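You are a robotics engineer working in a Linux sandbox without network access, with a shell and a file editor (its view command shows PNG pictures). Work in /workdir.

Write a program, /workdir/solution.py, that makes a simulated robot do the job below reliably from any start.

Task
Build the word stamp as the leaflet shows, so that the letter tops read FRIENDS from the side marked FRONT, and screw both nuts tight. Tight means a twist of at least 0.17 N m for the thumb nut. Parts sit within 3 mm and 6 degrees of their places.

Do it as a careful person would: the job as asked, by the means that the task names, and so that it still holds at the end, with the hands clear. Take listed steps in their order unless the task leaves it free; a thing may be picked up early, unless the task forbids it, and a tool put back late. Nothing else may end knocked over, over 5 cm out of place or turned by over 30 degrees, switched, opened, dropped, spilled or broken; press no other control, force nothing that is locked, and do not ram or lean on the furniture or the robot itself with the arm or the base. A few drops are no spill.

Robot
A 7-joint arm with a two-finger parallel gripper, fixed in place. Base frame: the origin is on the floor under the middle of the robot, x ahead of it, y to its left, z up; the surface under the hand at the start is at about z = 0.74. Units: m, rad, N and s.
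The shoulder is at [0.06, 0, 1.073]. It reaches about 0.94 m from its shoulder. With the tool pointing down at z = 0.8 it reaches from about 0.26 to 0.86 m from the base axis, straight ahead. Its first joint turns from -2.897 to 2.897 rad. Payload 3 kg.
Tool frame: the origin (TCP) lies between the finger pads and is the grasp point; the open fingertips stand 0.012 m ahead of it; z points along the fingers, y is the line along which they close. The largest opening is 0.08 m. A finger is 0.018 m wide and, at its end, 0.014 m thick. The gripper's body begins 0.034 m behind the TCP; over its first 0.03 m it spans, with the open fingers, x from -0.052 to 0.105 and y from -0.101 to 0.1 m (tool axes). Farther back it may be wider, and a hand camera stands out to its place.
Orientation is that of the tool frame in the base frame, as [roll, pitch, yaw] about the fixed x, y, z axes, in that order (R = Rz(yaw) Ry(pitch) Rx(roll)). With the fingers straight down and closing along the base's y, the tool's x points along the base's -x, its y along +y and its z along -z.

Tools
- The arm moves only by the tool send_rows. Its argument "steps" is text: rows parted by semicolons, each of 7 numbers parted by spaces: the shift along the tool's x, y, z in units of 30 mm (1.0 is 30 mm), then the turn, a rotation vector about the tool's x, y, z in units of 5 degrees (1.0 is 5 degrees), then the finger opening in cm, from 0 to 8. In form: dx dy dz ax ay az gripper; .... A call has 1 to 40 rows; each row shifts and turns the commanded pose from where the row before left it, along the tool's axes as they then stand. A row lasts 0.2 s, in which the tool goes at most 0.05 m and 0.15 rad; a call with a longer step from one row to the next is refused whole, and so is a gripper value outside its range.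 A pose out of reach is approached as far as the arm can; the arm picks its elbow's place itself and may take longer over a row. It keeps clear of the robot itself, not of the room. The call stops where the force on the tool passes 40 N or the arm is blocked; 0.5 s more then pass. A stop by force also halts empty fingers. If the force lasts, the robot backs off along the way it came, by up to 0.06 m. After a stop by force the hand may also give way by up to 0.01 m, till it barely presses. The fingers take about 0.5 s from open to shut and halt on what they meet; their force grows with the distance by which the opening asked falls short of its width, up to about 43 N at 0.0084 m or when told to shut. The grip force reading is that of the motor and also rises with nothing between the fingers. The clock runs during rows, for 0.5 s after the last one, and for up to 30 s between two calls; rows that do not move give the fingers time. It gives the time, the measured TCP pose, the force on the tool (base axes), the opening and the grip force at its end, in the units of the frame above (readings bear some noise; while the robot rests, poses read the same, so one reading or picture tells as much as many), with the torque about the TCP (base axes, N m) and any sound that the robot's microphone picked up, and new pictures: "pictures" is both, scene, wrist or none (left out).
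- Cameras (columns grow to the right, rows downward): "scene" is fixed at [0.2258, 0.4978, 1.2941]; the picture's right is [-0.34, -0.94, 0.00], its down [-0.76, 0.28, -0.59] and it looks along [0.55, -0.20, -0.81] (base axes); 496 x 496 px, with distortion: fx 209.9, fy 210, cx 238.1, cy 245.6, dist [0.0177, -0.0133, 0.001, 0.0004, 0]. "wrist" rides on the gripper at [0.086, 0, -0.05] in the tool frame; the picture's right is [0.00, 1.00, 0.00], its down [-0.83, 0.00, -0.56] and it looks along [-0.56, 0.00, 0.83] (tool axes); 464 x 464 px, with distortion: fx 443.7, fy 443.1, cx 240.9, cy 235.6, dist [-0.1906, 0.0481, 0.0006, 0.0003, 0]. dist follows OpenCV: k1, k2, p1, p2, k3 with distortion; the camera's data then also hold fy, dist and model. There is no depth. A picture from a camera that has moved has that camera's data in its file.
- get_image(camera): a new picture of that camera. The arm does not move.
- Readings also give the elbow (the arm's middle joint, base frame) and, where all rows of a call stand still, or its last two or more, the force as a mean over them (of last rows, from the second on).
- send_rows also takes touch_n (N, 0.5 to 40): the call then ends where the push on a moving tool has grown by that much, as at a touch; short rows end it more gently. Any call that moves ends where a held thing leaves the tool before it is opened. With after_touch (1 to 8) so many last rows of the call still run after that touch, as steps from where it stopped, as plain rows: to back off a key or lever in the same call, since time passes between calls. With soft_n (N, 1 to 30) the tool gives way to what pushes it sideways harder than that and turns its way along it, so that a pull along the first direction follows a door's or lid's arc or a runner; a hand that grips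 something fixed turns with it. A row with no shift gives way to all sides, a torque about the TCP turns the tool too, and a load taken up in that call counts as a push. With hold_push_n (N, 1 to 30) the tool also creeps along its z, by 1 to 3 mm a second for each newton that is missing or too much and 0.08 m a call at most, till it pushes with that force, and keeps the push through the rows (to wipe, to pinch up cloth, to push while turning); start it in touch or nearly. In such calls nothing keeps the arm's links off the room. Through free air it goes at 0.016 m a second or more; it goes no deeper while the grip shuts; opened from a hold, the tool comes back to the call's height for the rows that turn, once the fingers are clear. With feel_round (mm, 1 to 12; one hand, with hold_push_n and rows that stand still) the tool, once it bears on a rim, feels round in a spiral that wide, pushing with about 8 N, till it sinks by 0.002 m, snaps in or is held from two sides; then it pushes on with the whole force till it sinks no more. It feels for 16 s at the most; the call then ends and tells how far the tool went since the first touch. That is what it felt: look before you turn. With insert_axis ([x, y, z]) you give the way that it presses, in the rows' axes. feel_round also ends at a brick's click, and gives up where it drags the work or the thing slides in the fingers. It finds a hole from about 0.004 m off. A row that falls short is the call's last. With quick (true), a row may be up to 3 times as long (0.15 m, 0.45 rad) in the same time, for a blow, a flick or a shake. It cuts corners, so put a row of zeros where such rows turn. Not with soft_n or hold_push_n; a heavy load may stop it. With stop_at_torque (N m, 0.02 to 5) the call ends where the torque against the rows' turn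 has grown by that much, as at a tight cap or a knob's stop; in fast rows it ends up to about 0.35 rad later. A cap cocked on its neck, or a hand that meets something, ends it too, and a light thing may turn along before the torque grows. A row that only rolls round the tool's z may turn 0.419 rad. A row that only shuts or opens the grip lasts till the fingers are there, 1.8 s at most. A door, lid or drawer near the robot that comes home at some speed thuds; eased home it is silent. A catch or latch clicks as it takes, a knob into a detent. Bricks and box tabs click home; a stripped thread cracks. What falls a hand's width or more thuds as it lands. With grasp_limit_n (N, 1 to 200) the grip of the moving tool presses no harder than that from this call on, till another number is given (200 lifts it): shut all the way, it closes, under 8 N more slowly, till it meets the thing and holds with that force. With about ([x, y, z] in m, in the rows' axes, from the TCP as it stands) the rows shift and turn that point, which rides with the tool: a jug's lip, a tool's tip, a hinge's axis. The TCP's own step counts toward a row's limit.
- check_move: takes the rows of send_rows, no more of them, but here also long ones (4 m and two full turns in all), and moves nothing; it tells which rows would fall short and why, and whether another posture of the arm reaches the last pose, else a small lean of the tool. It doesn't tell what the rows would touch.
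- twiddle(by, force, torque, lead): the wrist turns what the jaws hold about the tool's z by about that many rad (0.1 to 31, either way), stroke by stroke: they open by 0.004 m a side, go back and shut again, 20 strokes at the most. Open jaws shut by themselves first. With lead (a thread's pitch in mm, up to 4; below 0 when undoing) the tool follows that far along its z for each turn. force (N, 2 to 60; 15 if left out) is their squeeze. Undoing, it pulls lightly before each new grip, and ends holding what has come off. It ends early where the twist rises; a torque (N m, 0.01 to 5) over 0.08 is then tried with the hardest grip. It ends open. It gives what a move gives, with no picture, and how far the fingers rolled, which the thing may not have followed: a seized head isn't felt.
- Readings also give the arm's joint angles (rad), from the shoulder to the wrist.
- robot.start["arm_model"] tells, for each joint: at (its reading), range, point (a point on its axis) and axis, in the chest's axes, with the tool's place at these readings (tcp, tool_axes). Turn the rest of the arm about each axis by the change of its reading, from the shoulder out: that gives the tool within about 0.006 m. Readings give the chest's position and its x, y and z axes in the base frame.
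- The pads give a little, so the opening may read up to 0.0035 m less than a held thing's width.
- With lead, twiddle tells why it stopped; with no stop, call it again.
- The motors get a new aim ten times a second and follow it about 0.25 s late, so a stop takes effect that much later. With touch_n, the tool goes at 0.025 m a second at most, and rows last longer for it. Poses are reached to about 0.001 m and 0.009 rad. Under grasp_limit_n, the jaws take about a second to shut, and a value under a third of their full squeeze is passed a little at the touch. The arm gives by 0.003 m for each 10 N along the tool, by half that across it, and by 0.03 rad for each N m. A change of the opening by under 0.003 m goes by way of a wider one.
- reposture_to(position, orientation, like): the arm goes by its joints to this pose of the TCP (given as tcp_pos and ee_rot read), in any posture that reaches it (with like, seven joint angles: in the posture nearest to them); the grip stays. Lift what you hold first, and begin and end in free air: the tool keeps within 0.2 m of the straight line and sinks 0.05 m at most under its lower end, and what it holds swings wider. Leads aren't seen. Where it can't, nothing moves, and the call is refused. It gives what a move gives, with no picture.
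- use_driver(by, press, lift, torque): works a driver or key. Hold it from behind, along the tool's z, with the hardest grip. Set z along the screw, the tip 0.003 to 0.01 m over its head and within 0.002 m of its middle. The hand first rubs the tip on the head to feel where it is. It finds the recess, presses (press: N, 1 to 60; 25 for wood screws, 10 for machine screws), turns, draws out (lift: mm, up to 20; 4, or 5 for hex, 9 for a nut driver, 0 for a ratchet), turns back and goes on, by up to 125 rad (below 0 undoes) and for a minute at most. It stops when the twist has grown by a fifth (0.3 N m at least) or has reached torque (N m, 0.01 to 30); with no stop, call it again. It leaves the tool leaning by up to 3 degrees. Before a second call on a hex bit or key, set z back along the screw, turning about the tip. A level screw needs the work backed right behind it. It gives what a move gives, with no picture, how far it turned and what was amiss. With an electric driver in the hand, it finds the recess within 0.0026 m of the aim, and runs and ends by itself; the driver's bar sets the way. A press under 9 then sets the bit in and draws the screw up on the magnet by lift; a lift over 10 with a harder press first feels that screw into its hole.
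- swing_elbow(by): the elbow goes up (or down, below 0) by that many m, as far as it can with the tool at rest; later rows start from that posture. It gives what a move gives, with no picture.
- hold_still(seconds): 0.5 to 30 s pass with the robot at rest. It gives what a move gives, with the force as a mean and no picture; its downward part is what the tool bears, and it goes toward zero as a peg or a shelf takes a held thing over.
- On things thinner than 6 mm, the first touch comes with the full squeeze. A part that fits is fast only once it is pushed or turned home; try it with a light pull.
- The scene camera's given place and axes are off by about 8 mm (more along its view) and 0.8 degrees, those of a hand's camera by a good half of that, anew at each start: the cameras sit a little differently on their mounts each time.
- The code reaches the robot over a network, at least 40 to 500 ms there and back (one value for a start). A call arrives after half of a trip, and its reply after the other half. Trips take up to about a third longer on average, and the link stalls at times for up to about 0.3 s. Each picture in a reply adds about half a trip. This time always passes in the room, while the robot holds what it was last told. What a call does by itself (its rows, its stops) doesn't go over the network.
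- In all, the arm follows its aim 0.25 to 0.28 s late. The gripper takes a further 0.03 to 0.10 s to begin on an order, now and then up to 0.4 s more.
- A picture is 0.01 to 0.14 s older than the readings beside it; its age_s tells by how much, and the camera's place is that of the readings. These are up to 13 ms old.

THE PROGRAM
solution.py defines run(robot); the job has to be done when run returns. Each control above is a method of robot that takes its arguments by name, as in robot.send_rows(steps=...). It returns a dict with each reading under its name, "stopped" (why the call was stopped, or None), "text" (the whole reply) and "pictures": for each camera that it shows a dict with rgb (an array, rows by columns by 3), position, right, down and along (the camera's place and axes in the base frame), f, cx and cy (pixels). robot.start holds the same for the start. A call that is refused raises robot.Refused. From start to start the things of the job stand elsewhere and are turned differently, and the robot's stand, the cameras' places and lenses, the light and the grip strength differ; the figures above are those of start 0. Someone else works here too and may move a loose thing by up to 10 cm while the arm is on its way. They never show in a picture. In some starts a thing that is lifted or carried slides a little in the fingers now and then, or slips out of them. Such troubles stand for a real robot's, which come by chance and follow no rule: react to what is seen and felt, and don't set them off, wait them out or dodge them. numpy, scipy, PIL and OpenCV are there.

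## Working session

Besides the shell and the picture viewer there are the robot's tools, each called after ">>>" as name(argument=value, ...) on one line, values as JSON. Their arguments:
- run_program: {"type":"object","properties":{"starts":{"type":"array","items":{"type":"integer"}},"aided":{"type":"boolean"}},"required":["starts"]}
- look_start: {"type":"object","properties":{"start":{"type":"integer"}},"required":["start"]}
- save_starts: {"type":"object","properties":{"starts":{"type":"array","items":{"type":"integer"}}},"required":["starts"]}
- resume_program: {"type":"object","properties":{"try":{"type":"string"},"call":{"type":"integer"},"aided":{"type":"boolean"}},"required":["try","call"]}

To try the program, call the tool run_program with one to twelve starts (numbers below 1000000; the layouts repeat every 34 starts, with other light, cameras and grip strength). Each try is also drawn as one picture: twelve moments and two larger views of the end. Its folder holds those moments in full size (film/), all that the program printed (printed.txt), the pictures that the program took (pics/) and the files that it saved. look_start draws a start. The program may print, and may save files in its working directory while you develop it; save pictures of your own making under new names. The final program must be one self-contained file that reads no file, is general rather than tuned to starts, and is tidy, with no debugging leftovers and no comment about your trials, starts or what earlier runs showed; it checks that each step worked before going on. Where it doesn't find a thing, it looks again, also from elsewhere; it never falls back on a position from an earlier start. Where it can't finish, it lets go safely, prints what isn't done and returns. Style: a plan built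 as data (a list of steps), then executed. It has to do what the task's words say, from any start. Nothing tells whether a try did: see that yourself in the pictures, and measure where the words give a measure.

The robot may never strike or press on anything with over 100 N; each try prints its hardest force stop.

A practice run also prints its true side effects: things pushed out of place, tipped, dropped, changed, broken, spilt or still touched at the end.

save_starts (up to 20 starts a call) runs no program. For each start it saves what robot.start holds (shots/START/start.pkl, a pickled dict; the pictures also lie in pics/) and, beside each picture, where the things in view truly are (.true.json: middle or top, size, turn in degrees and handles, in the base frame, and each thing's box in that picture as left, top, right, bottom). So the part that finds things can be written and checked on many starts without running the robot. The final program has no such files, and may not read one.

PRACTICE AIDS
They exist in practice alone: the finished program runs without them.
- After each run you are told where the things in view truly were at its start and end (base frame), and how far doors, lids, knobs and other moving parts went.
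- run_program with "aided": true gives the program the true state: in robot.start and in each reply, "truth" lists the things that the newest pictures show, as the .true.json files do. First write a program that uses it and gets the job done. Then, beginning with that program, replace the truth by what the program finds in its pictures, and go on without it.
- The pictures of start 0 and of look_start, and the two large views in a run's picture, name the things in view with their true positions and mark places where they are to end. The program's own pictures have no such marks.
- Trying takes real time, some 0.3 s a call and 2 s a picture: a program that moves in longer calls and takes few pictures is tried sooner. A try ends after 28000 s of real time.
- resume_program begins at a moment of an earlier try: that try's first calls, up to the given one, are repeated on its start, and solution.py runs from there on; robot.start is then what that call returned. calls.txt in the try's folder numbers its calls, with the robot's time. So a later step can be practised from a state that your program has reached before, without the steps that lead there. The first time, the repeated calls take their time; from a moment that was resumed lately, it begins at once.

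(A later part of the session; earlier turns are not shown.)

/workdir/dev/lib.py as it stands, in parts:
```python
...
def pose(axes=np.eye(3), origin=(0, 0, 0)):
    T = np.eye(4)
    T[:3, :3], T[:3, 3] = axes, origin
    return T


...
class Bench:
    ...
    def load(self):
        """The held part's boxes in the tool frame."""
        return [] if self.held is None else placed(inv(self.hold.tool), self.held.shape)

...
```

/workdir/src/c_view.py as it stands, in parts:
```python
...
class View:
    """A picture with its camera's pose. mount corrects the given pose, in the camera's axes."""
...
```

>>> run_program(starts=[400,401,402,403,404,405,406,407,408,409,410,411], aided=false)

```text
start 400: the program ran to its end; ended at 1444 s after 666 calls; force stops 0; side effects: none; picture: runs/020_start400/film.png
truly, at the start (base frame, m): red letter peg middle [0.474, -0.268, 0.758], turned -1.0 degrees; orange letter peg middle [0.529, -0.003, 0.767], turned -54.0 degrees; yellow letter peg middle [0.684, 0.017, 0.767], turned -114.0 degrees; green letter peg middle [0.767, 0.171, 0.767], turned 156.0 degrees; teal letter peg middle [0.597, 0.235, 0.758], turned 47.0 degrees; blue letter peg middle [0.743, -0.169, 0.767], turned -118.0 degrees; purple letter peg middle [0.752, 0.115, 0.767], turned -17.0 degrees; handle bar middle [0.697, -0.457, 0.765], turned 52.0 degrees; thumb nut middle [0.589, -0.391, 0.756], turned 104.0 degrees; thumb nut middle [0.582, -0.433, 0.756], turned 69.0 degrees; pink letter peg middle [0.573, 0.093, 0.767], turned -90.0 degrees; grey letter peg middle [0.643, 0.093, 0.767], turned -90.0 degrees
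truly, at the end (base frame, m): red letter peg middle [0.624, -0.121, 0.778], turned -90.0 degrees; orange letter peg middle [0.624, -0.141, 0.778], turned -90.0 degrees; yellow letter peg middle [0.624, -0.16, 0.778], turned -90.0 degrees; green letter peg middle [0.623, -0.18, 0.778], turned -90.0 degrees; teal letter peg middle [0.623, -0.199, 0.778], turned -90.0 degrees; blue letter peg middle [0.623, -0.219, 0.778], turned -90.0 degrees; purple letter peg middle [0.623, -0.238, 0.778], turned -90.0 degrees; handle bar middle [0.624, -0.179, 0.813], turned -90.0 degrees; thumb nut middle [0.624, -0.088, 0.814], turned -168.0 degrees; thumb nut middle [0.623, -0.272, 0.814], turned 71.0 degrees; letter frame middle [0.624, -0.18, 0.794], turned -90.0 degrees; word stamp board middle [0.659, -0.18, 0.757], turned -90.0 degrees; pink letter peg middle [0.573, 0.093, 0.767], turned -90.0 degrees; grey letter peg middle [0.643, 0.093, 0.767], turned -90.0 degrees; black letter peg middle [0.713, 0.093, 0.767], turned -90.0 degrees; word stamp leaflet middle [0.916, -0.219, 0.873], turned -90.0 degrees
The stamp reads FRIENDS and both nuts are tight.

start 401: the program ran to its end; ended at 1454 s after 766 calls; force stops 0; side effects: none; picture: runs/020_start401/film.png
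truly, at the start (base frame, m): red letter peg middle [0.448, 0.383, 0.767], turned 147.0 degrees; orange letter peg middle [0.279, 0.624, 0.749], turned 77.0 degrees; yellow letter peg middle [0.395, 0.75, 0.758], turned -103.0 degrees; green letter peg middle [0.673, 0.45, 0.767], turned 57.0 degrees; teal letter peg middle [0.622, 0.449, 0.767], turned -152.0 degrees; blue letter peg middle [0.585, 0.532, 0.767], turned 50.0 degrees; purple letter peg middle [0.247, 0.357, 0.758], turned -1.0 degrees; handle bar middle [0.818, 0.062, 0.765], turned 72.0 degrees; thumb nut middle [0.716, 0.179, 0.756], turned 135.0 degrees; thumb nut middle [0.766, 0.129, 0.756], turned 135.0 degrees
truly, at the end (base frame, m): red letter peg middle [0.562, 0.389, 0.778], turned -45.0 degrees; orange letter peg middle [0.576, 0.376, 0.778], turned -45.0 degrees; yellow letter peg middle [0.589, 0.362, 0.778], turned -45.0 degrees; green letter peg middle [0.603, 0.348, 0.778], turned -45.0 degrees; teal letter peg middle [0.617, 0.334, 0.778], turned -44.0 degrees; blue letter peg middle [0.631, 0.32, 0.778], turned -44.0 degrees; purple letter peg middle [0.645, 0.307, 0.778], turned -45.0 degrees; handle bar middle [0.604, 0.349, 0.813], turned -45.0 degrees; thumb nut middle [0.538, 0.413, 0.814], turned 115.0 degrees; thumb nut middle [0.668, 0.283, 0.814], turned 126.0 degrees; letter frame middle [0.603, 0.348, 0.794], turned -45.0 degrees; word stamp board middle [0.628, 0.373, 0.757], turned -45.0 degrees; pink letter peg middle [0.375, 0.505, 0.767], turned -45.0 degrees; grey letter peg middle [0.424, 0.555, 0.767], turned -45.0 degrees; black letter peg middle [0.474, 0.604, 0.767], turned -45.0 degrees; word stamp leaflet middle [0.797, 0.588, 0.873], turned -46.0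 degrees
The stamp reads FRIENDS and both nuts are tight.

start 402: the program ran to its end; ended at 1365 s after 718 calls; force stops 0; side effects: none; picture: runs/020_start402/film.png
truly, at the start (base frame, m): red letter peg middle [0.734, 0.168, 0.767], turned -106.0 degrees; orange letter peg middle [0.519, 0.626, 0.767], turned 12.0 degrees; yellow letter peg middle [0.421, 0.629, 0.758], turned 117.0 degrees; green letter peg middle [0.614, 0.602, 0.767], turned 81.0 degrees; teal letter peg middle [0.545, 0.267, 0.758], turned 9.0 degrees; blue letter peg middle [0.444, 0.339, 0.758], turned -23.0 degrees; purple letter peg middle [0.494, 0.222, 0.758], turned -52.0 degrees; handle bar middle [0.608, 0.199, 0.762], turned 25.0 degrees; thumb nut middle [0.822, 0.144, 0.756], turned 135.0 degrees; thumb nut middle [0.897, 0.095, 0.756], turned -133.0 degrees
truly, at the end (base frame, m): red letter peg middle [0.668, 0.355, 0.778], turned -45.0 degrees; orange letter peg middle [0.681, 0.341, 0.778], turned -45.0 degrees; yellow letter peg middle [0.695, 0.327, 0.778], turned -45.0 degrees; green letter peg middle [0.709, 0.314, 0.778], turned -45.0 degrees; teal letter peg middle [0.722, 0.3, 0.778], turned -45.0 degrees; blue letter peg middle [0.736, 0.286, 0.778], turned -45.0 degrees; purple letter peg middle [0.75, 0.272, 0.778], turned -45.0 degrees; handle bar middle [0.709, 0.314, 0.813], turned -45.0 degrees; thumb nut middle [0.644, 0.379, 0.814], turned -99.0 degrees; thumb nut middle [0.774, 0.248, 0.814], turned 143.0 degrees; letter frame middle [0.709, 0.314, 0.794], turned -45.0 degrees; word stamp board middle [0.734, 0.338, 0.757], turned -45.0 degrees; pink letter peg middle [0.481, 0.471, 0.767], turned -45.0 degrees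; grey letter peg middle [0.53, 0.52, 0.767], turned -45.0 degrees; black letter peg middle [0.58, 0.57, 0.767], turned -45.0 degrees; word stamp leaflet middle [0.907, 0.532, 0.873], turned -44.0 degrees
The stamp reads FRIENDS and both nuts are tight.

start 403: the program ran to its end; ended at 1402 s after 755 calls; force stops 0; side effects: none; picture: runs/020_start403/film.png
truly, at the start (base frame, m): red letter peg middle [0.379, 0.357, 0.758], turned 35.0 degrees; orange letter peg middle [0.586, 0.274, 0.767], turned 178.0 degrees; yellow letter peg middle [0.548, 0.514, 0.767], turned -68.0 degrees; green letter peg middle [0.443, 0.496, 0.767], turned 10.0 degrees; teal letter peg middle [0.215, 0.627, 0.758], turned 35.0 degrees; blue letter peg middle [0.573, 0.184, 0.758], turned -12.0 degrees; purple letter peg middle [0.25, 0.579, 0.767], turned 152.0 degrees; handle bar middle [0.755, 0.122, 0.765], turned -131.0 degrees; thumb nut middle [0.694, 0.23, 0.756], turned 163.0 degrees; thumb nut middle [0.733, 0.184, 0.756], turned -141.0 degrees; pink letter peg middle [0.339, 0.542, 0.767], turned -45.0 degrees; grey letter peg middle [0.389, 0.591, 0.767], turned -45.0 degrees; letter frame middle [0.568, 0.384, 0.794], turned -45.0 degrees; black letter peg middle [0.438, 0.641, 0.767], turned -45.0 degrees; word stamp board middle [0.593, 0.409, 0.757], turned -45.0 degrees
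truly, at the end (base frame, m): red letter peg middle [0.527, 0.425, 0.778], turned -45.0 degrees; orange letter peg middle [0.54, 0.411, 0.778], turned -45.0 degrees; yellow letter peg middle [0.554, 0.397, 0.778], turned -45.0 degrees; green letter peg middle [0.568, 0.384, 0.778], turned -45.0 degrees; teal letter peg middle [0.581, 0.37, 0.778], turned -45.0 degrees; blue letter peg middle [0.596, 0.356, 0.778], turned -45.0 degrees; purple letter peg middle [0.609, 0.342, 0.778], turned -45.0 degrees; handle bar middle [0.568, 0.384, 0.813], turned -45.0 degrees; thumb nut middle [0.503, 0.449, 0.814], turned -90.0 degrees; thumb nut middle [0.633, 0.318, 0.814], turned 79.0 degrees; letter frame middle [0.568, 0.384, 0.794], turned -45.0 degrees; word stamp board middle [0.593, 0.409, 0.757], turned -45.0 degrees; pink letter peg middle [0.339, 0.542, 0.767], turned -45.0 degrees; grey letter peg middle [0.389, 0.591, 0.767], turned -45.0 degrees; black letter peg middle [0.438, 0.641, 0.767], turned -45.0 degrees; word stamp leaflet middle [0.777, 0.599, 0.873], turned -47.0 degrees
put the right nut on its stud: the right nut is not where it was seen
put the right nut on its stud: the right nut slipped out of the fingers
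put the right nut on its stud: the right nut slipped out of the fingers
The stamp reads FRIENDS and both nuts are tight.

start 404: the program ran to its end; ended at 1307 s after 703 calls; force stops 0; side effects: none; picture: runs/020_start404/film.png
truly, at the start (base frame, m): red letter peg middle [0.586, 0.538, 0.767], turned 81.0 degrees; orange letter peg middle [0.277, 0.633, 0.758], turned -179.0 degrees; yellow letter peg middle [0.776, 0.379, 0.767], turned 73.0 degrees; green letter peg middle [0.537, 0.375, 0.767], turned 36.0 degrees; teal letter peg middle [0.383, 0.701, 0.758], turned 127.0 degrees; blue letter peg middle [0.595, 0.259, 0.758], turned 162.0 degrees; purple letter peg middle [0.365, 0.549, 0.767], turned -164.0 degrees; handle bar middle [0.866, 0.269, 0.765], turned 175.0 degrees; thumb nut middle [0.752, 0.214, 0.756], turned 135.0 degrees; thumb nut middle [0.783, 0.169, 0.756], turned -132.0 degrees
truly, at the end (base frame, m): red letter peg middle [0.598, 0.425, 0.778], turned -45.0 degrees; orange letter peg middle [0.612, 0.411, 0.778], turned -45.0 degrees; yellow letter peg middle [0.625, 0.398, 0.778], turned -45.0 degrees; green letter peg middle [0.639, 0.384, 0.778], turned -45.0 degrees; teal letter peg middle [0.653, 0.37, 0.778], turned -45.0 degrees; blue letter peg middle [0.666, 0.356, 0.778], turned -45.0 degrees; purple letter peg middle [0.68, 0.342, 0.778], turned -44.0 degrees; handle bar middle [0.64, 0.384, 0.813], turned -45.0 degrees; thumb nut middle [0.574, 0.449, 0.814], turned 52.0 degrees; thumb nut middle [0.704, 0.318, 0.814], turned 174.0 degrees; letter frame middle [0.639, 0.384, 0.794], turned -45.0 degrees; word stamp board middle [0.663, 0.409, 0.757], turned -45.0 degrees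; pink letter peg middle [0.41, 0.542, 0.767], turned -45.0 degrees; grey letter peg middle [0.46, 0.591, 0.767], turned -45.0 degrees; word stamp leaflet middle [0.858, 0.571, 0.873], turned -47.0 degrees; black letter peg middle [0.509, 0.641, 0.767], turned -45.0 degrees
lay the handle bar over the studs: the handle bar is not where it was seen
The stamp reads FRIENDS and both nuts are tight.

start 405: the program ran to its end; ended at 1466 s after 781 calls; force stops 0; side effects: none; picture: runs/020_start405/film.png
truly, at the start (base frame, m): red letter peg middle [0.764, -0.034, 0.767], turned -5.0 degrees; orange letter peg middle [0.49, -0.043, 0.758], turned -158.0 degrees; yellow letter peg middle [0.556, -0.175, 0.767], turned -158.0 degrees; green letter peg middle [0.701, 0.131, 0.767], turned 12.0 degrees; teal letter peg middle [0.768, -0.083, 0.767], turned 79.0 degrees; blue letter peg middle [0.757, -0.301, 0.767], turned -95.0 degrees; purple letter peg middle [0.729, -0.066, 0.767], turned 96.0 degrees; handle bar middle [0.724, -0.44, 0.765], turned -109.0 degrees; thumb nut middle [0.583, -0.43, 0.756], turned 90.0 degrees; thumb nut middle [0.593, -0.52, 0.756], turned -59.0 degrees; pink letter peg middle [0.573, 0.043, 0.767], turned -90.0 degrees; grey letter peg middle [0.643, 0.043, 0.767], turned -90.0 degrees; black letter peg middle [0.713, 0.043, 0.767], turned -90.0 degrees
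truly, at the end (base frame, m): red letter peg middle [0.623, -0.171, 0.778], turned -90.0 degrees; orange letter peg middle [0.623, -0.19, 0.778], turned -90.0 degrees; yellow letter peg middle [0.623, -0.21, 0.778], turned -91.0 degrees; green letter peg middle [0.623, -0.229, 0.778], turned -90.0 degrees; teal letter peg middle [0.623, -0.249, 0.778], turned -90.0 degrees; blue letter peg middle [0.623, -0.269, 0.778], turned -90.0 degrees; purple letter peg middle [0.623, -0.288, 0.778], turned -90.0 degrees; handle bar middle [0.624, -0.23, 0.813], turned 90.0 degrees; thumb nut middle [0.624, -0.138, 0.814], turned -39.0 degrees; thumb nut middle [0.623, -0.322, 0.814], turned -22.0 degrees; letter frame middle [0.623, -0.23, 0.794], turned -90.0 degrees; word stamp board middle [0.658, -0.23, 0.757], turned -90.0 degrees; pink letter peg middle [0.573, 0.043, 0.767], turned -90.0 degrees; grey letter peg middle [0.643, 0.043, 0.767], turned -90.0 degrees; black letter peg middle [0.713, 0.043, 0.767], turned -90.0 degrees; word stamp leaflet middle [0.926, -0.242, 0.873], turned -87.0 degrees
set peg E in its socket: the peg E slipped out of the fingers
The stamp reads FRIENDS and both nuts are tight.

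start 406: the program ran to its end; ended at 1501 s after 769 calls; force stops 0; side effects: none; picture: runs/020_start406/film.png
truly, at the start (base frame, m): red letter peg middle [0.234, 0.704, 0.758], turned 132.0 degrees; orange letter peg middle [0.529, 0.376, 0.767], turned -12.0 degrees; yellow letter peg middle [0.496, 0.748, 0.767], turned -52.0 degrees; green letter peg middle [0.663, 0.518, 0.767], turned -129.0 degrees; teal letter peg middle [0.305, 0.622, 0.767], turned -13.0 degrees; blue letter peg middle [0.709, 0.459, 0.767], turned -88.0 degrees; purple letter peg middle [0.343, 0.344, 0.758], turned -26.0 degrees; handle bar middle [0.841, 0.266, 0.765], turned -33.0 degrees; thumb nut middle [0.716, 0.25, 0.756], turned 135.0 degrees; thumb nut middle [0.762, 0.218, 0.756], turned -43.0 degrees; pink letter peg middle [0.375, 0.577, 0.767], turned -45.0 degrees
truly, at the end (base frame, m): red letter peg middle [0.561, 0.46, 0.778], turned -45.0 degrees; orange letter peg middle [0.575, 0.446, 0.778], turned -45.0 degrees; yellow letter peg middle [0.588, 0.432, 0.778], turned -45.0 degrees; green letter peg middle [0.602, 0.418, 0.778], turned -45.0 degrees; teal letter peg middle [0.616, 0.404, 0.778], turned -45.0 degrees; blue letter peg middle [0.63, 0.39, 0.778], turned -45.0 degrees; purple letter peg middle [0.644, 0.377, 0.778], turned -45.0 degrees; handle bar middle [0.602, 0.419, 0.813], turned -45.0 degrees; thumb nut middle [0.537, 0.483, 0.814], turned 51.0 degrees; thumb nut middle [0.667, 0.353, 0.814], turned -38.0 degrees; letter frame middle [0.602, 0.418, 0.794], turned -45.0 degrees; word stamp board middle [0.627, 0.443, 0.757], turned -45.0 degrees; pink letter peg middle [0.373, 0.576, 0.767], turned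 -45.0 degrees; grey letter peg middle [0.423, 0.625, 0.767], turned -45.0 degrees; black letter peg middle [0.472, 0.675, 0.767], turned -45.0 degrees; word stamp leaflet middle [0.779, 0.662, 0.873], turned -42.0 degrees
put the right nut on its stud: the right nut slipped out of the fingers
The stamp reads FRIENDS and both nuts are tight.

start 407: the program ran to its end; ended at 1434 s after 709 calls; force stops 0; side effects: none; picture: runs/020_start407/film.png
truly, at the start (base frame, m): red letter peg middle [0.716, -0.043, 0.767], turned -7.0 degrees; orange letter peg middle [0.697, 0.076, 0.767], turned -50.0 degrees; yellow letter peg middle [0.608, 0.022, 0.767], turned -25.0 degrees; green letter peg middle [0.723, 0.321, 0.758], turned 29.0 degrees; teal letter peg middle [0.676, -0.094, 0.767], turned 42.0 degrees; blue letter peg middle [0.52, 0.215, 0.767], turned 69.0 degrees; purple letter peg middle [0.459, -0.004, 0.758], turned -121.0 degrees; handle bar middle [0.749, -0.244, 0.765], turned -84.0 degrees; thumb nut middle [0.568, -0.31, 0.756], turned -13.0 degrees; thumb nut middle [0.583, -0.4, 0.756], turned 90.0 degrees; pink letter peg middle [0.573, 0.143, 0.767], turned -90.0 degrees; grey letter peg middle [0.643, 0.143, 0.767], turned -90.0 degrees
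truly, at the end (base frame, m): red letter peg middle [0.623, -0.072, 0.778], turned -90.0 degrees; orange letter peg middle [0.623, -0.091, 0.778], turned -90.0 degrees; yellow letter peg middle [0.623, -0.111, 0.778], turned -90.0 degrees; green letter peg middle [0.623, -0.13, 0.778], turned -90.0 degrees; teal letter peg middle [0.623, -0.15, 0.778], turned -91.0 degrees; blue letter peg middle [0.623, -0.169, 0.778], turned -90.0 degrees; purple letter peg middle [0.623, -0.189, 0.778], turned -90.0 degrees; handle bar middle [0.623, -0.131, 0.813], turned -90.0 degrees; thumb nut middle [0.623, -0.038, 0.814], turned -112.0 degrees; thumb nut middle [0.623, -0.222, 0.814], turned -41.0 degrees; letter frame middle [0.623, -0.13, 0.794], turned -90.0 degrees; word stamp board middle [0.658, -0.13, 0.757], turned -90.0 degrees; pink letter peg middle [0.573, 0.143, 0.767], turned -90.0 degrees; grey letter peg middle [0.643, 0.143, 0.767], turned -90.0 degrees; black letter peg middle [0.713, 0.143, 0.767], turned -90.0 degrees; word stamp leaflet middle [0.919, -0.147, 0.873], turned -87.0 degrees
The stamp reads FRIENDS and both nuts are tight.

start 408: the program ran to its end; ended at 1484 s after 805 calls; force stops 0; side effects: none; picture: runs/020_start408/film.png
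truly, at the start (base frame, m): red letter peg middle [0.541, 0.212, 0.758], turned -36.0 degrees; orange letter peg middle [0.503, 0.516, 0.767], turned -114.0 degrees; yellow letter peg middle [0.467, 0.483, 0.767], turned 7.0 degrees; green letter peg middle [0.388, 0.716, 0.767], turned -106.0 degrees; teal letter peg middle [0.363, 0.297, 0.758], turned 132.0 degrees; blue letter peg middle [0.504, 0.671, 0.767], turned -28.0 degrees; purple letter peg middle [0.249, 0.581, 0.767], turned -62.0 degrees; handle bar middle [0.648, 0.477, 0.765], turned 126.0 degrees; thumb nut middle [0.697, 0.223, 0.756], turned -4.0 degrees; thumb nut middle [0.73, 0.165, 0.756], turned 135.0 degrees; letter frame middle [0.568, 0.384, 0.794], turned -45.0 degrees; word stamp board middle [0.593, 0.409, 0.757], turned -45.0 degrees; pink letter peg middle [0.339, 0.542, 0.767], turned -45.0 degrees; grey letter peg middle [0.389, 0.591, 0.767], turned -45.0 degrees; black letter peg middle [0.438, 0.641, 0.767], turned -45.0 degrees
truly, at the end (base frame, m): red letter peg middle [0.526, 0.426, 0.778], turned -45.0 degrees; orange letter peg middle [0.54, 0.412, 0.778], turned -45.0 degrees; yellow letter peg middle [0.554, 0.398, 0.778], turned -45.0 degrees; green letter peg middle [0.567, 0.384, 0.778], turned -45.0 degrees; teal letter peg middle [0.581, 0.371, 0.778], turned -45.0 degrees; blue letter peg middle [0.595, 0.357, 0.778], turned -45.0 degrees; purple letter peg middle [0.609, 0.343, 0.778], turned -45.0 degrees; handle bar middle [0.567, 0.385, 0.813], turned -45.0 degrees; thumb nut middle [0.503, 0.45, 0.814], turned 174.0 degrees; thumb nut middle [0.632, 0.319, 0.814], turned 141.0 degrees; letter frame middle [0.568, 0.384, 0.794], turned -45.0 degrees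; word stamp board middle [0.592, 0.409, 0.757], turned -45.0 degrees; pink letter peg middle [0.339, 0.542, 0.767], turned -45.0 degrees; grey letter peg middle [0.389, 0.591, 0.767], turned -45.0 degrees; black letter peg middle [0.438, 0.641, 0.767], turned -45.0 degrees; word stamp leaflet middle [0.793, 0.579, 0.873], turned -45.0 degrees
lay the handle bar over the studs: the handle bar slipped out of the fingers
put the left nut on its stud: the left nut slipped out of the fingers
The stamp reads FRIENDS and both nuts are tight.

start 409: the program ran to its end; ended at 1508 s after 790 calls; force stops 0; side effects: none; picture: runs/020_start409/film.png
truly, at the start (base frame, m): red letter peg middle [0.16, 0.409, 0.758], turned 165.0 degrees; orange letter peg middle [0.387, 0.793, 0.767], turned -83.0 degrees; yellow letter peg middle [0.492, 0.382, 0.767], turned 67.0 degrees; green letter peg middle [0.237, 0.754, 0.758], turned -23.0 degrees; teal letter peg middle [0.45, 0.585, 0.767], turned -17.0 degrees; blue letter peg middle [0.639, 0.472, 0.767], turned -97.0 degrees; purple letter peg middle [0.426, 0.71, 0.767], turned -166.0 degrees; handle bar middle [0.771, 0.161, 0.765], turned 53.0 degrees; thumb nut middle [0.646, 0.25, 0.756], turned 135.0 degrees; thumb nut middle [0.695, 0.2, 0.756], turned 135.0 degrees
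truly, at the end (base frame, m): red letter peg middle [0.491, 0.461, 0.778], turned -45.0 degrees; orange letter peg middle [0.505, 0.447, 0.778], turned -45.0 degrees; yellow letter peg middle [0.519, 0.433, 0.778], turned -45.0 degrees; green letter peg middle [0.532, 0.419, 0.778], turned -45.0 degrees; teal letter peg middle [0.546, 0.406, 0.778], turned -45.0 degrees; blue letter peg middle [0.56, 0.392, 0.778], turned -45.0 degrees; purple letter peg middle [0.574, 0.378, 0.778], turned -46.0 degrees; handle bar middle [0.532, 0.42, 0.813], turned 135.0 degrees; thumb nut middle [0.468, 0.485, 0.814], turned 35.0 degrees; thumb nut middle [0.597, 0.354, 0.814], turned -179.0 degrees; letter frame middle [0.532, 0.419, 0.794], turned -45.0 degrees; word stamp board middle [0.557, 0.444, 0.757], turned -45.0 degrees; pink letter peg middle [0.304, 0.577, 0.767], turned -45.0 degrees; grey letter peg middle [0.353, 0.626, 0.767], turned -45.0 degrees; black letter peg middle [0.403, 0.676, 0.767], turned -45.0 degrees; word stamp leaflet middle [0.731, 0.633, 0.873], turned -47.0 degrees
set peg R in its socket: the peg R slipped out of the fingers
set peg S in its socket: the peg S slipped out of the fingers
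The stamp reads FRIENDS and both nuts are tight.

start 410: the program ran to its end; ended at 1559 s after 825 calls; force stops 0; side effects: none; picture: runs/020_start410/film.png
truly, at the start (base frame, m): red letter peg middle [0.741, 0.032, 0.767], turned -10.0 degrees; orange letter peg middle [0.704, 0.131, 0.767], turned 77.0 degrees; yellow letter peg middle [0.769, 0.091, 0.767], turned 38.0 degrees; green letter peg middle [0.432, 0.155, 0.758], turned 140.0 degrees; teal letter peg middle [0.692, 0.085, 0.767], turned 161.0 degrees; blue letter peg middle [0.46, -0.181, 0.749], turned 22.0 degrees; purple letter peg middle [0.785, 0.161, 0.767], turned -102.0 degrees; handle bar middle [0.671, -0.432, 0.765], turned 66.0 degrees; thumb nut middle [0.583, -0.28, 0.756], turned 90.0 degrees; thumb nut middle [0.583, -0.35, 0.756], turned 90.0 degrees; pink letter peg middle [0.573, 0.193, 0.767], turned -90.0 degrees; grey letter peg middle [0.643, 0.193, 0.767], turned -90.0 degrees; black letter peg middle [0.713, 0.193, 0.767], turned -90.0 degrees
truly, at the end (base frame, m): red letter peg middle [0.623, -0.022, 0.778], turned -90.0 degrees; orange letter peg middle [0.623, -0.041, 0.778], turned -90.0 degrees; yellow letter peg middle [0.623, -0.061, 0.778], turned -90.0 degrees; green letter peg middle [0.623, -0.08, 0.778], turned -90.0 degrees; teal letter peg middle [0.623, -0.1, 0.778], turned -90.0 degrees; blue letter peg middle [0.623, -0.119, 0.778], turned -90.0 degrees; purple letter peg middle [0.623, -0.139, 0.778], turned -91.0 degrees; handle bar middle [0.623, -0.08, 0.813], turned -90.0 degrees; thumb nut middle [0.623, 0.012, 0.814], turned 18.0 degrees; thumb nut middle [0.623, -0.172, 0.814], turned -163.0 degrees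; letter frame middle [0.623, -0.08, 0.794], turned -90.0 degrees; word stamp board middle [0.658, -0.08, 0.757], turned -90.0 degrees; pink letter peg middle [0.573, 0.193, 0.767], turned -90.0 degrees; grey letter peg middle [0.643, 0.193, 0.767], turned -90.0 degrees; black letter peg middle [0.713, 0.193, 0.767], turned -90.0 degrees; word stamp leaflet middle [0.916, -0.079, 0.873], turned -90.0 degrees
set peg E in its socket: the peg E slipped out of the fingers
set peg E in its socket: the peg E slipped out of the fingers
put the right nut on its stud: the right nut slipped out of the fingers
The stamp reads FRIENDS and both nuts are tight.

start 411: the program ran to its end; ended at 1442 s after 739 calls; force stops 0; side effects: none; picture: runs/020_start411/film.png
truly, at the start (base frame, m): red letter peg middle [0.274, 0.416, 0.758], turned -75.0 degrees; orange letter peg middle [0.592, 0.223, 0.758], turned 92.0 degrees; yellow letter peg middle [0.642, 0.293, 0.767], turned -68.0 degrees; teal letter peg middle [0.52, 0.392, 0.767], turned 104.0 degrees; blue letter peg middle [0.39, 0.613, 0.767], turned -150.0 degrees; purple letter peg middle [0.475, 0.345, 0.758], turned -50.0 degrees; handle bar middle [0.848, 0.128, 0.765], turned 39.0 degrees; thumb nut middle [0.754, 0.238, 0.756], turned 11.0 degrees; thumb nut middle [0.827, 0.183, 0.756], turned -95.0 degrees; pink letter peg middle [0.41, 0.542, 0.767], turned -45.0 degrees; grey letter peg middle [0.46, 0.591, 0.767], turned -45.0 degrees; black letter peg middle [0.509, 0.641, 0.767], turned -45.0 degrees; letter frame middle [0.639, 0.384, 0.794], turned -45.0 degrees; word stamp board middle [0.663, 0.409, 0.757], turned -45.0 degrees
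truly, at the end (base frame, m): red letter peg middle [0.597, 0.426, 0.778], turned -45.0 degrees; orange letter peg middle [0.611, 0.412, 0.778], turned -45.0 degrees; yellow letter peg middle [0.625, 0.398, 0.778], turned -45.0 degrees; green letter peg middle [0.639, 0.384, 0.778], turned -44.0 degrees; teal letter peg middle [0.653, 0.37, 0.778], turned -44.0 degrees; blue letter peg middle [0.667, 0.356, 0.778], turned -45.0 degrees; purple letter peg middle [0.681, 0.343, 0.778], turned -44.0 degrees; handle bar middle [0.639, 0.384, 0.813], turned 135.0 degrees; thumb nut middle [0.574, 0.449, 0.814], turned 141.0 degrees; thumb nut middle [0.704, 0.319, 0.814], turned 68.0 degrees; letter frame middle [0.639, 0.384, 0.794], turned -45.0 degrees; word stamp board middle [0.664, 0.409, 0.757], turned -45.0 degrees; pink letter peg middle [0.41, 0.542, 0.767], turned -45.0 degrees; grey letter peg middle [0.46, 0.591, 0.767], turned -45.0 degrees; black letter peg middle [0.509, 0.641, 0.767], turned -45.0 degrees
put the right nut on its stud: the right nut is not where it was seen
The stamp reads FRIENDS and both nuts are tight.
```

```bash
cd /workdir; ls runs | tail -14; ls runs/020_start403 runs/020_start403/film; for r in runs/020_*; do cmp solution.py $r/solution.py; done; cmp solution.py dev/lib.py && echo same; tail -25 runs/020_start403/calls.txt | cut -c1-260
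```

```text
019_start334
019_start336
020_start400
020_start401
020_start402
020_start403
020_start404
020_start405
020_start406
020_start407
020_start408
020_start409
020_start410
020_start411
runs/020_start403:
calls.txt
film
film.png
pics
printed.txt
solution.py

runs/020_start403/film:
00_0s.png
01_31s.png
02_80s.png
03_133s.png
04_216s.png
05_300s.png
06_461s.png
07_632s.png
08_780s.png
09_966s.png
10_1230s.png
11_1402s.png
same
731 1375.9 s send_rows
732 1376.7 s send_rows
733 1377.5 s send_rows
734 1378.3 s send_rows
735 1379.1 s send_rows
736 1379.9 s send_rows
737 1381.3 s send_rows
738 1382.1 s send_rows
739 1382.9 s send_rows
740 1383.7 s send_rows
741 1384.5 s send_rows
742 1386.0 s send_rows
743 1386.7 s send_rows
744 1387.5 s send_rows
745 1388.3 s send_rows
746 1389.1 s send_rows
747 1390.5 s send_rows
748 1392.4 s send_rows
749 1393.8 s send_rows
750 1395.4 s send_rows
751 1396.8 s send_rows
752 1398.5 s reposture_to
753 1399.3 s send_rows
754 1401.2 s reposture_to
755 1402.0 s send_rows
```

View /workdir/runs/020_start403/film.png

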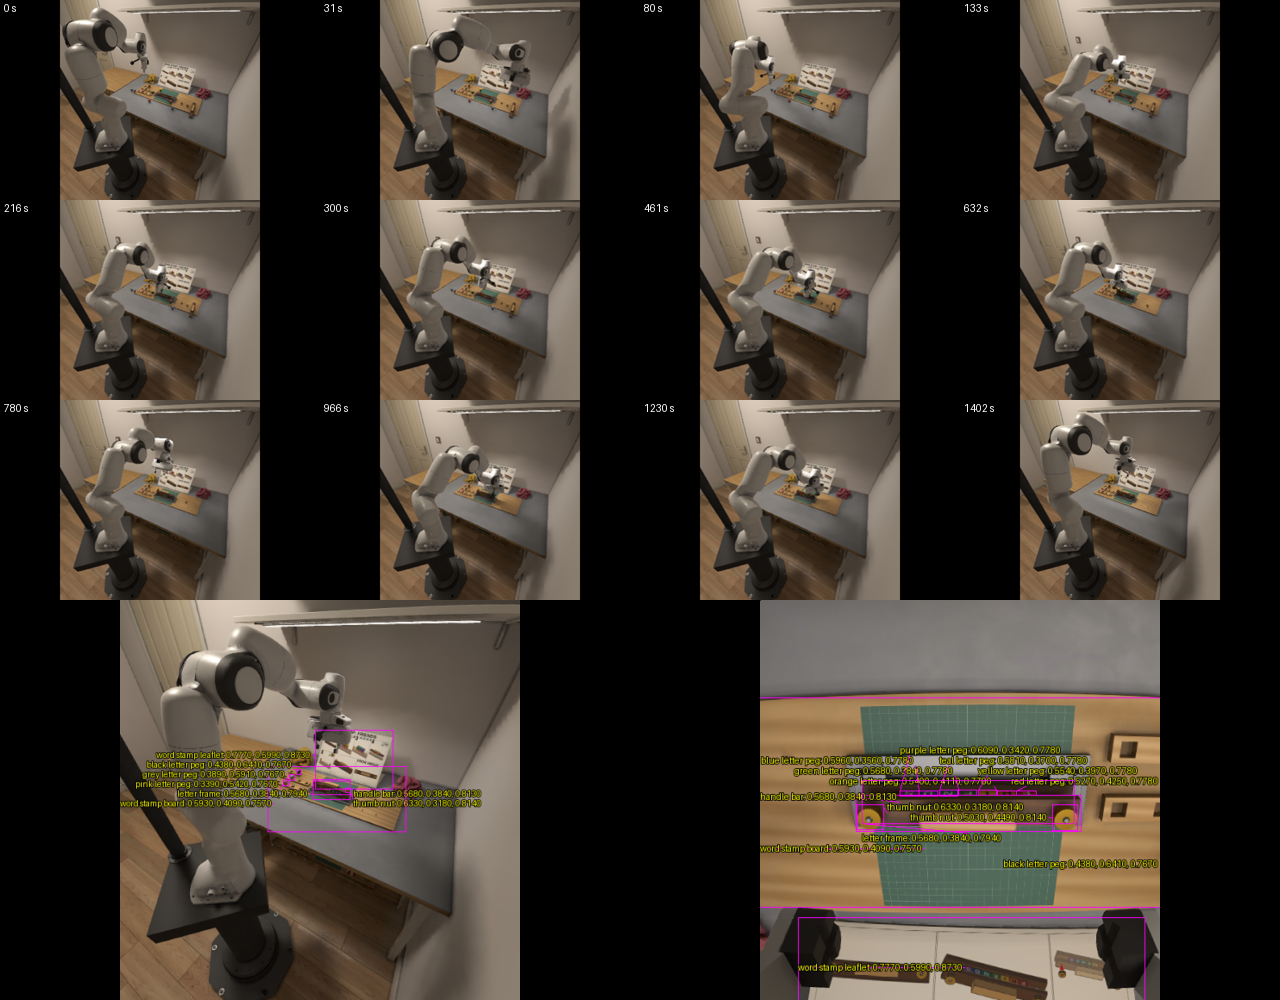

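```bash
cd /workdir/dev; cat > t_end.py <<'EOF'
import sys,glob,json,cv2,numpy as np,lib
tiles=[]
for r in sorted(glob.glob(f'/workdir/runs/{sys.argv[1]}_*')):
    fs=sorted(glob.glob(r+'/pics/*_wrist.json'),key=lambda f:int(f.split('/')[-1].split('_')[0])); J=[json.load(open(f)) for f in fs]
    def view(k):
        p=dict(J[k]); p['rgb']=cv2.imread(fs[k][:-4]+'png')[...,::-1]; p.setdefault('f',p.get('fx')); return lib.View(p)
    last=view(-1); target=last.eye+last.pose[:3,2]*0.38
    # proofreading = the last run of seven pictures in a row aimed at the frame from 0.2 m
    aim=[np.linalg.norm(np.array(j['position'])+0.2*np.array(j['along'])-target) for j in J]
    ks=[k for k in range(len(J)-6) if max(aim[k:k+7])<0.06]
    k=ks[-1]+3 if ks else -1
    a=cv2.rotate(cv2.imread(fs[k][:-4]+'png'),cv2.ROTATE_180)[120:340]; b=cv2.rotate(cv2.imread(fs[-1][:-4]+'png'),cv2.ROTATE_180)[150:320,52:412]
    t=np.hstack([cv2.resize(a,(338,160)),cv2.resize(b,(338,160))]); cv2.putText(t,r[-3:],(4,18),0,0.6,(0,255,255),2); tiles.append(t)
cv2.imwrite('a.png',np.vstack([np.hstack(tiles[i:i+2]) for i in range(0,len(tiles),2)]))
EOF
OMP_NUM_THREADS=1 timeout 200 python3 t_end.py 020 && echo ok; cat ../runs/020_*/printed.txt | sort | uniq -c
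```

```text
ok
     12 The stamp reads FRIENDS and both nuts are tight.
      1 lay the handle bar over the studs: the handle bar is not where it was seen
      1 lay the handle bar over the studs: the handle bar slipped out of the fingers
      1 put the left nut on its stud: the left nut slipped out of the fingers
      2 put the right nut on its stud: the right nut is not where it was seen
      4 put the right nut on its stud: the right nut slipped out of the fingers
      3 set peg E in its socket: the peg E slipped out of the fingers
      1 set peg R in its socket: the peg R slipped out of the fingers
      1 set peg S in its socket: the peg S slipped out of the fingers
```

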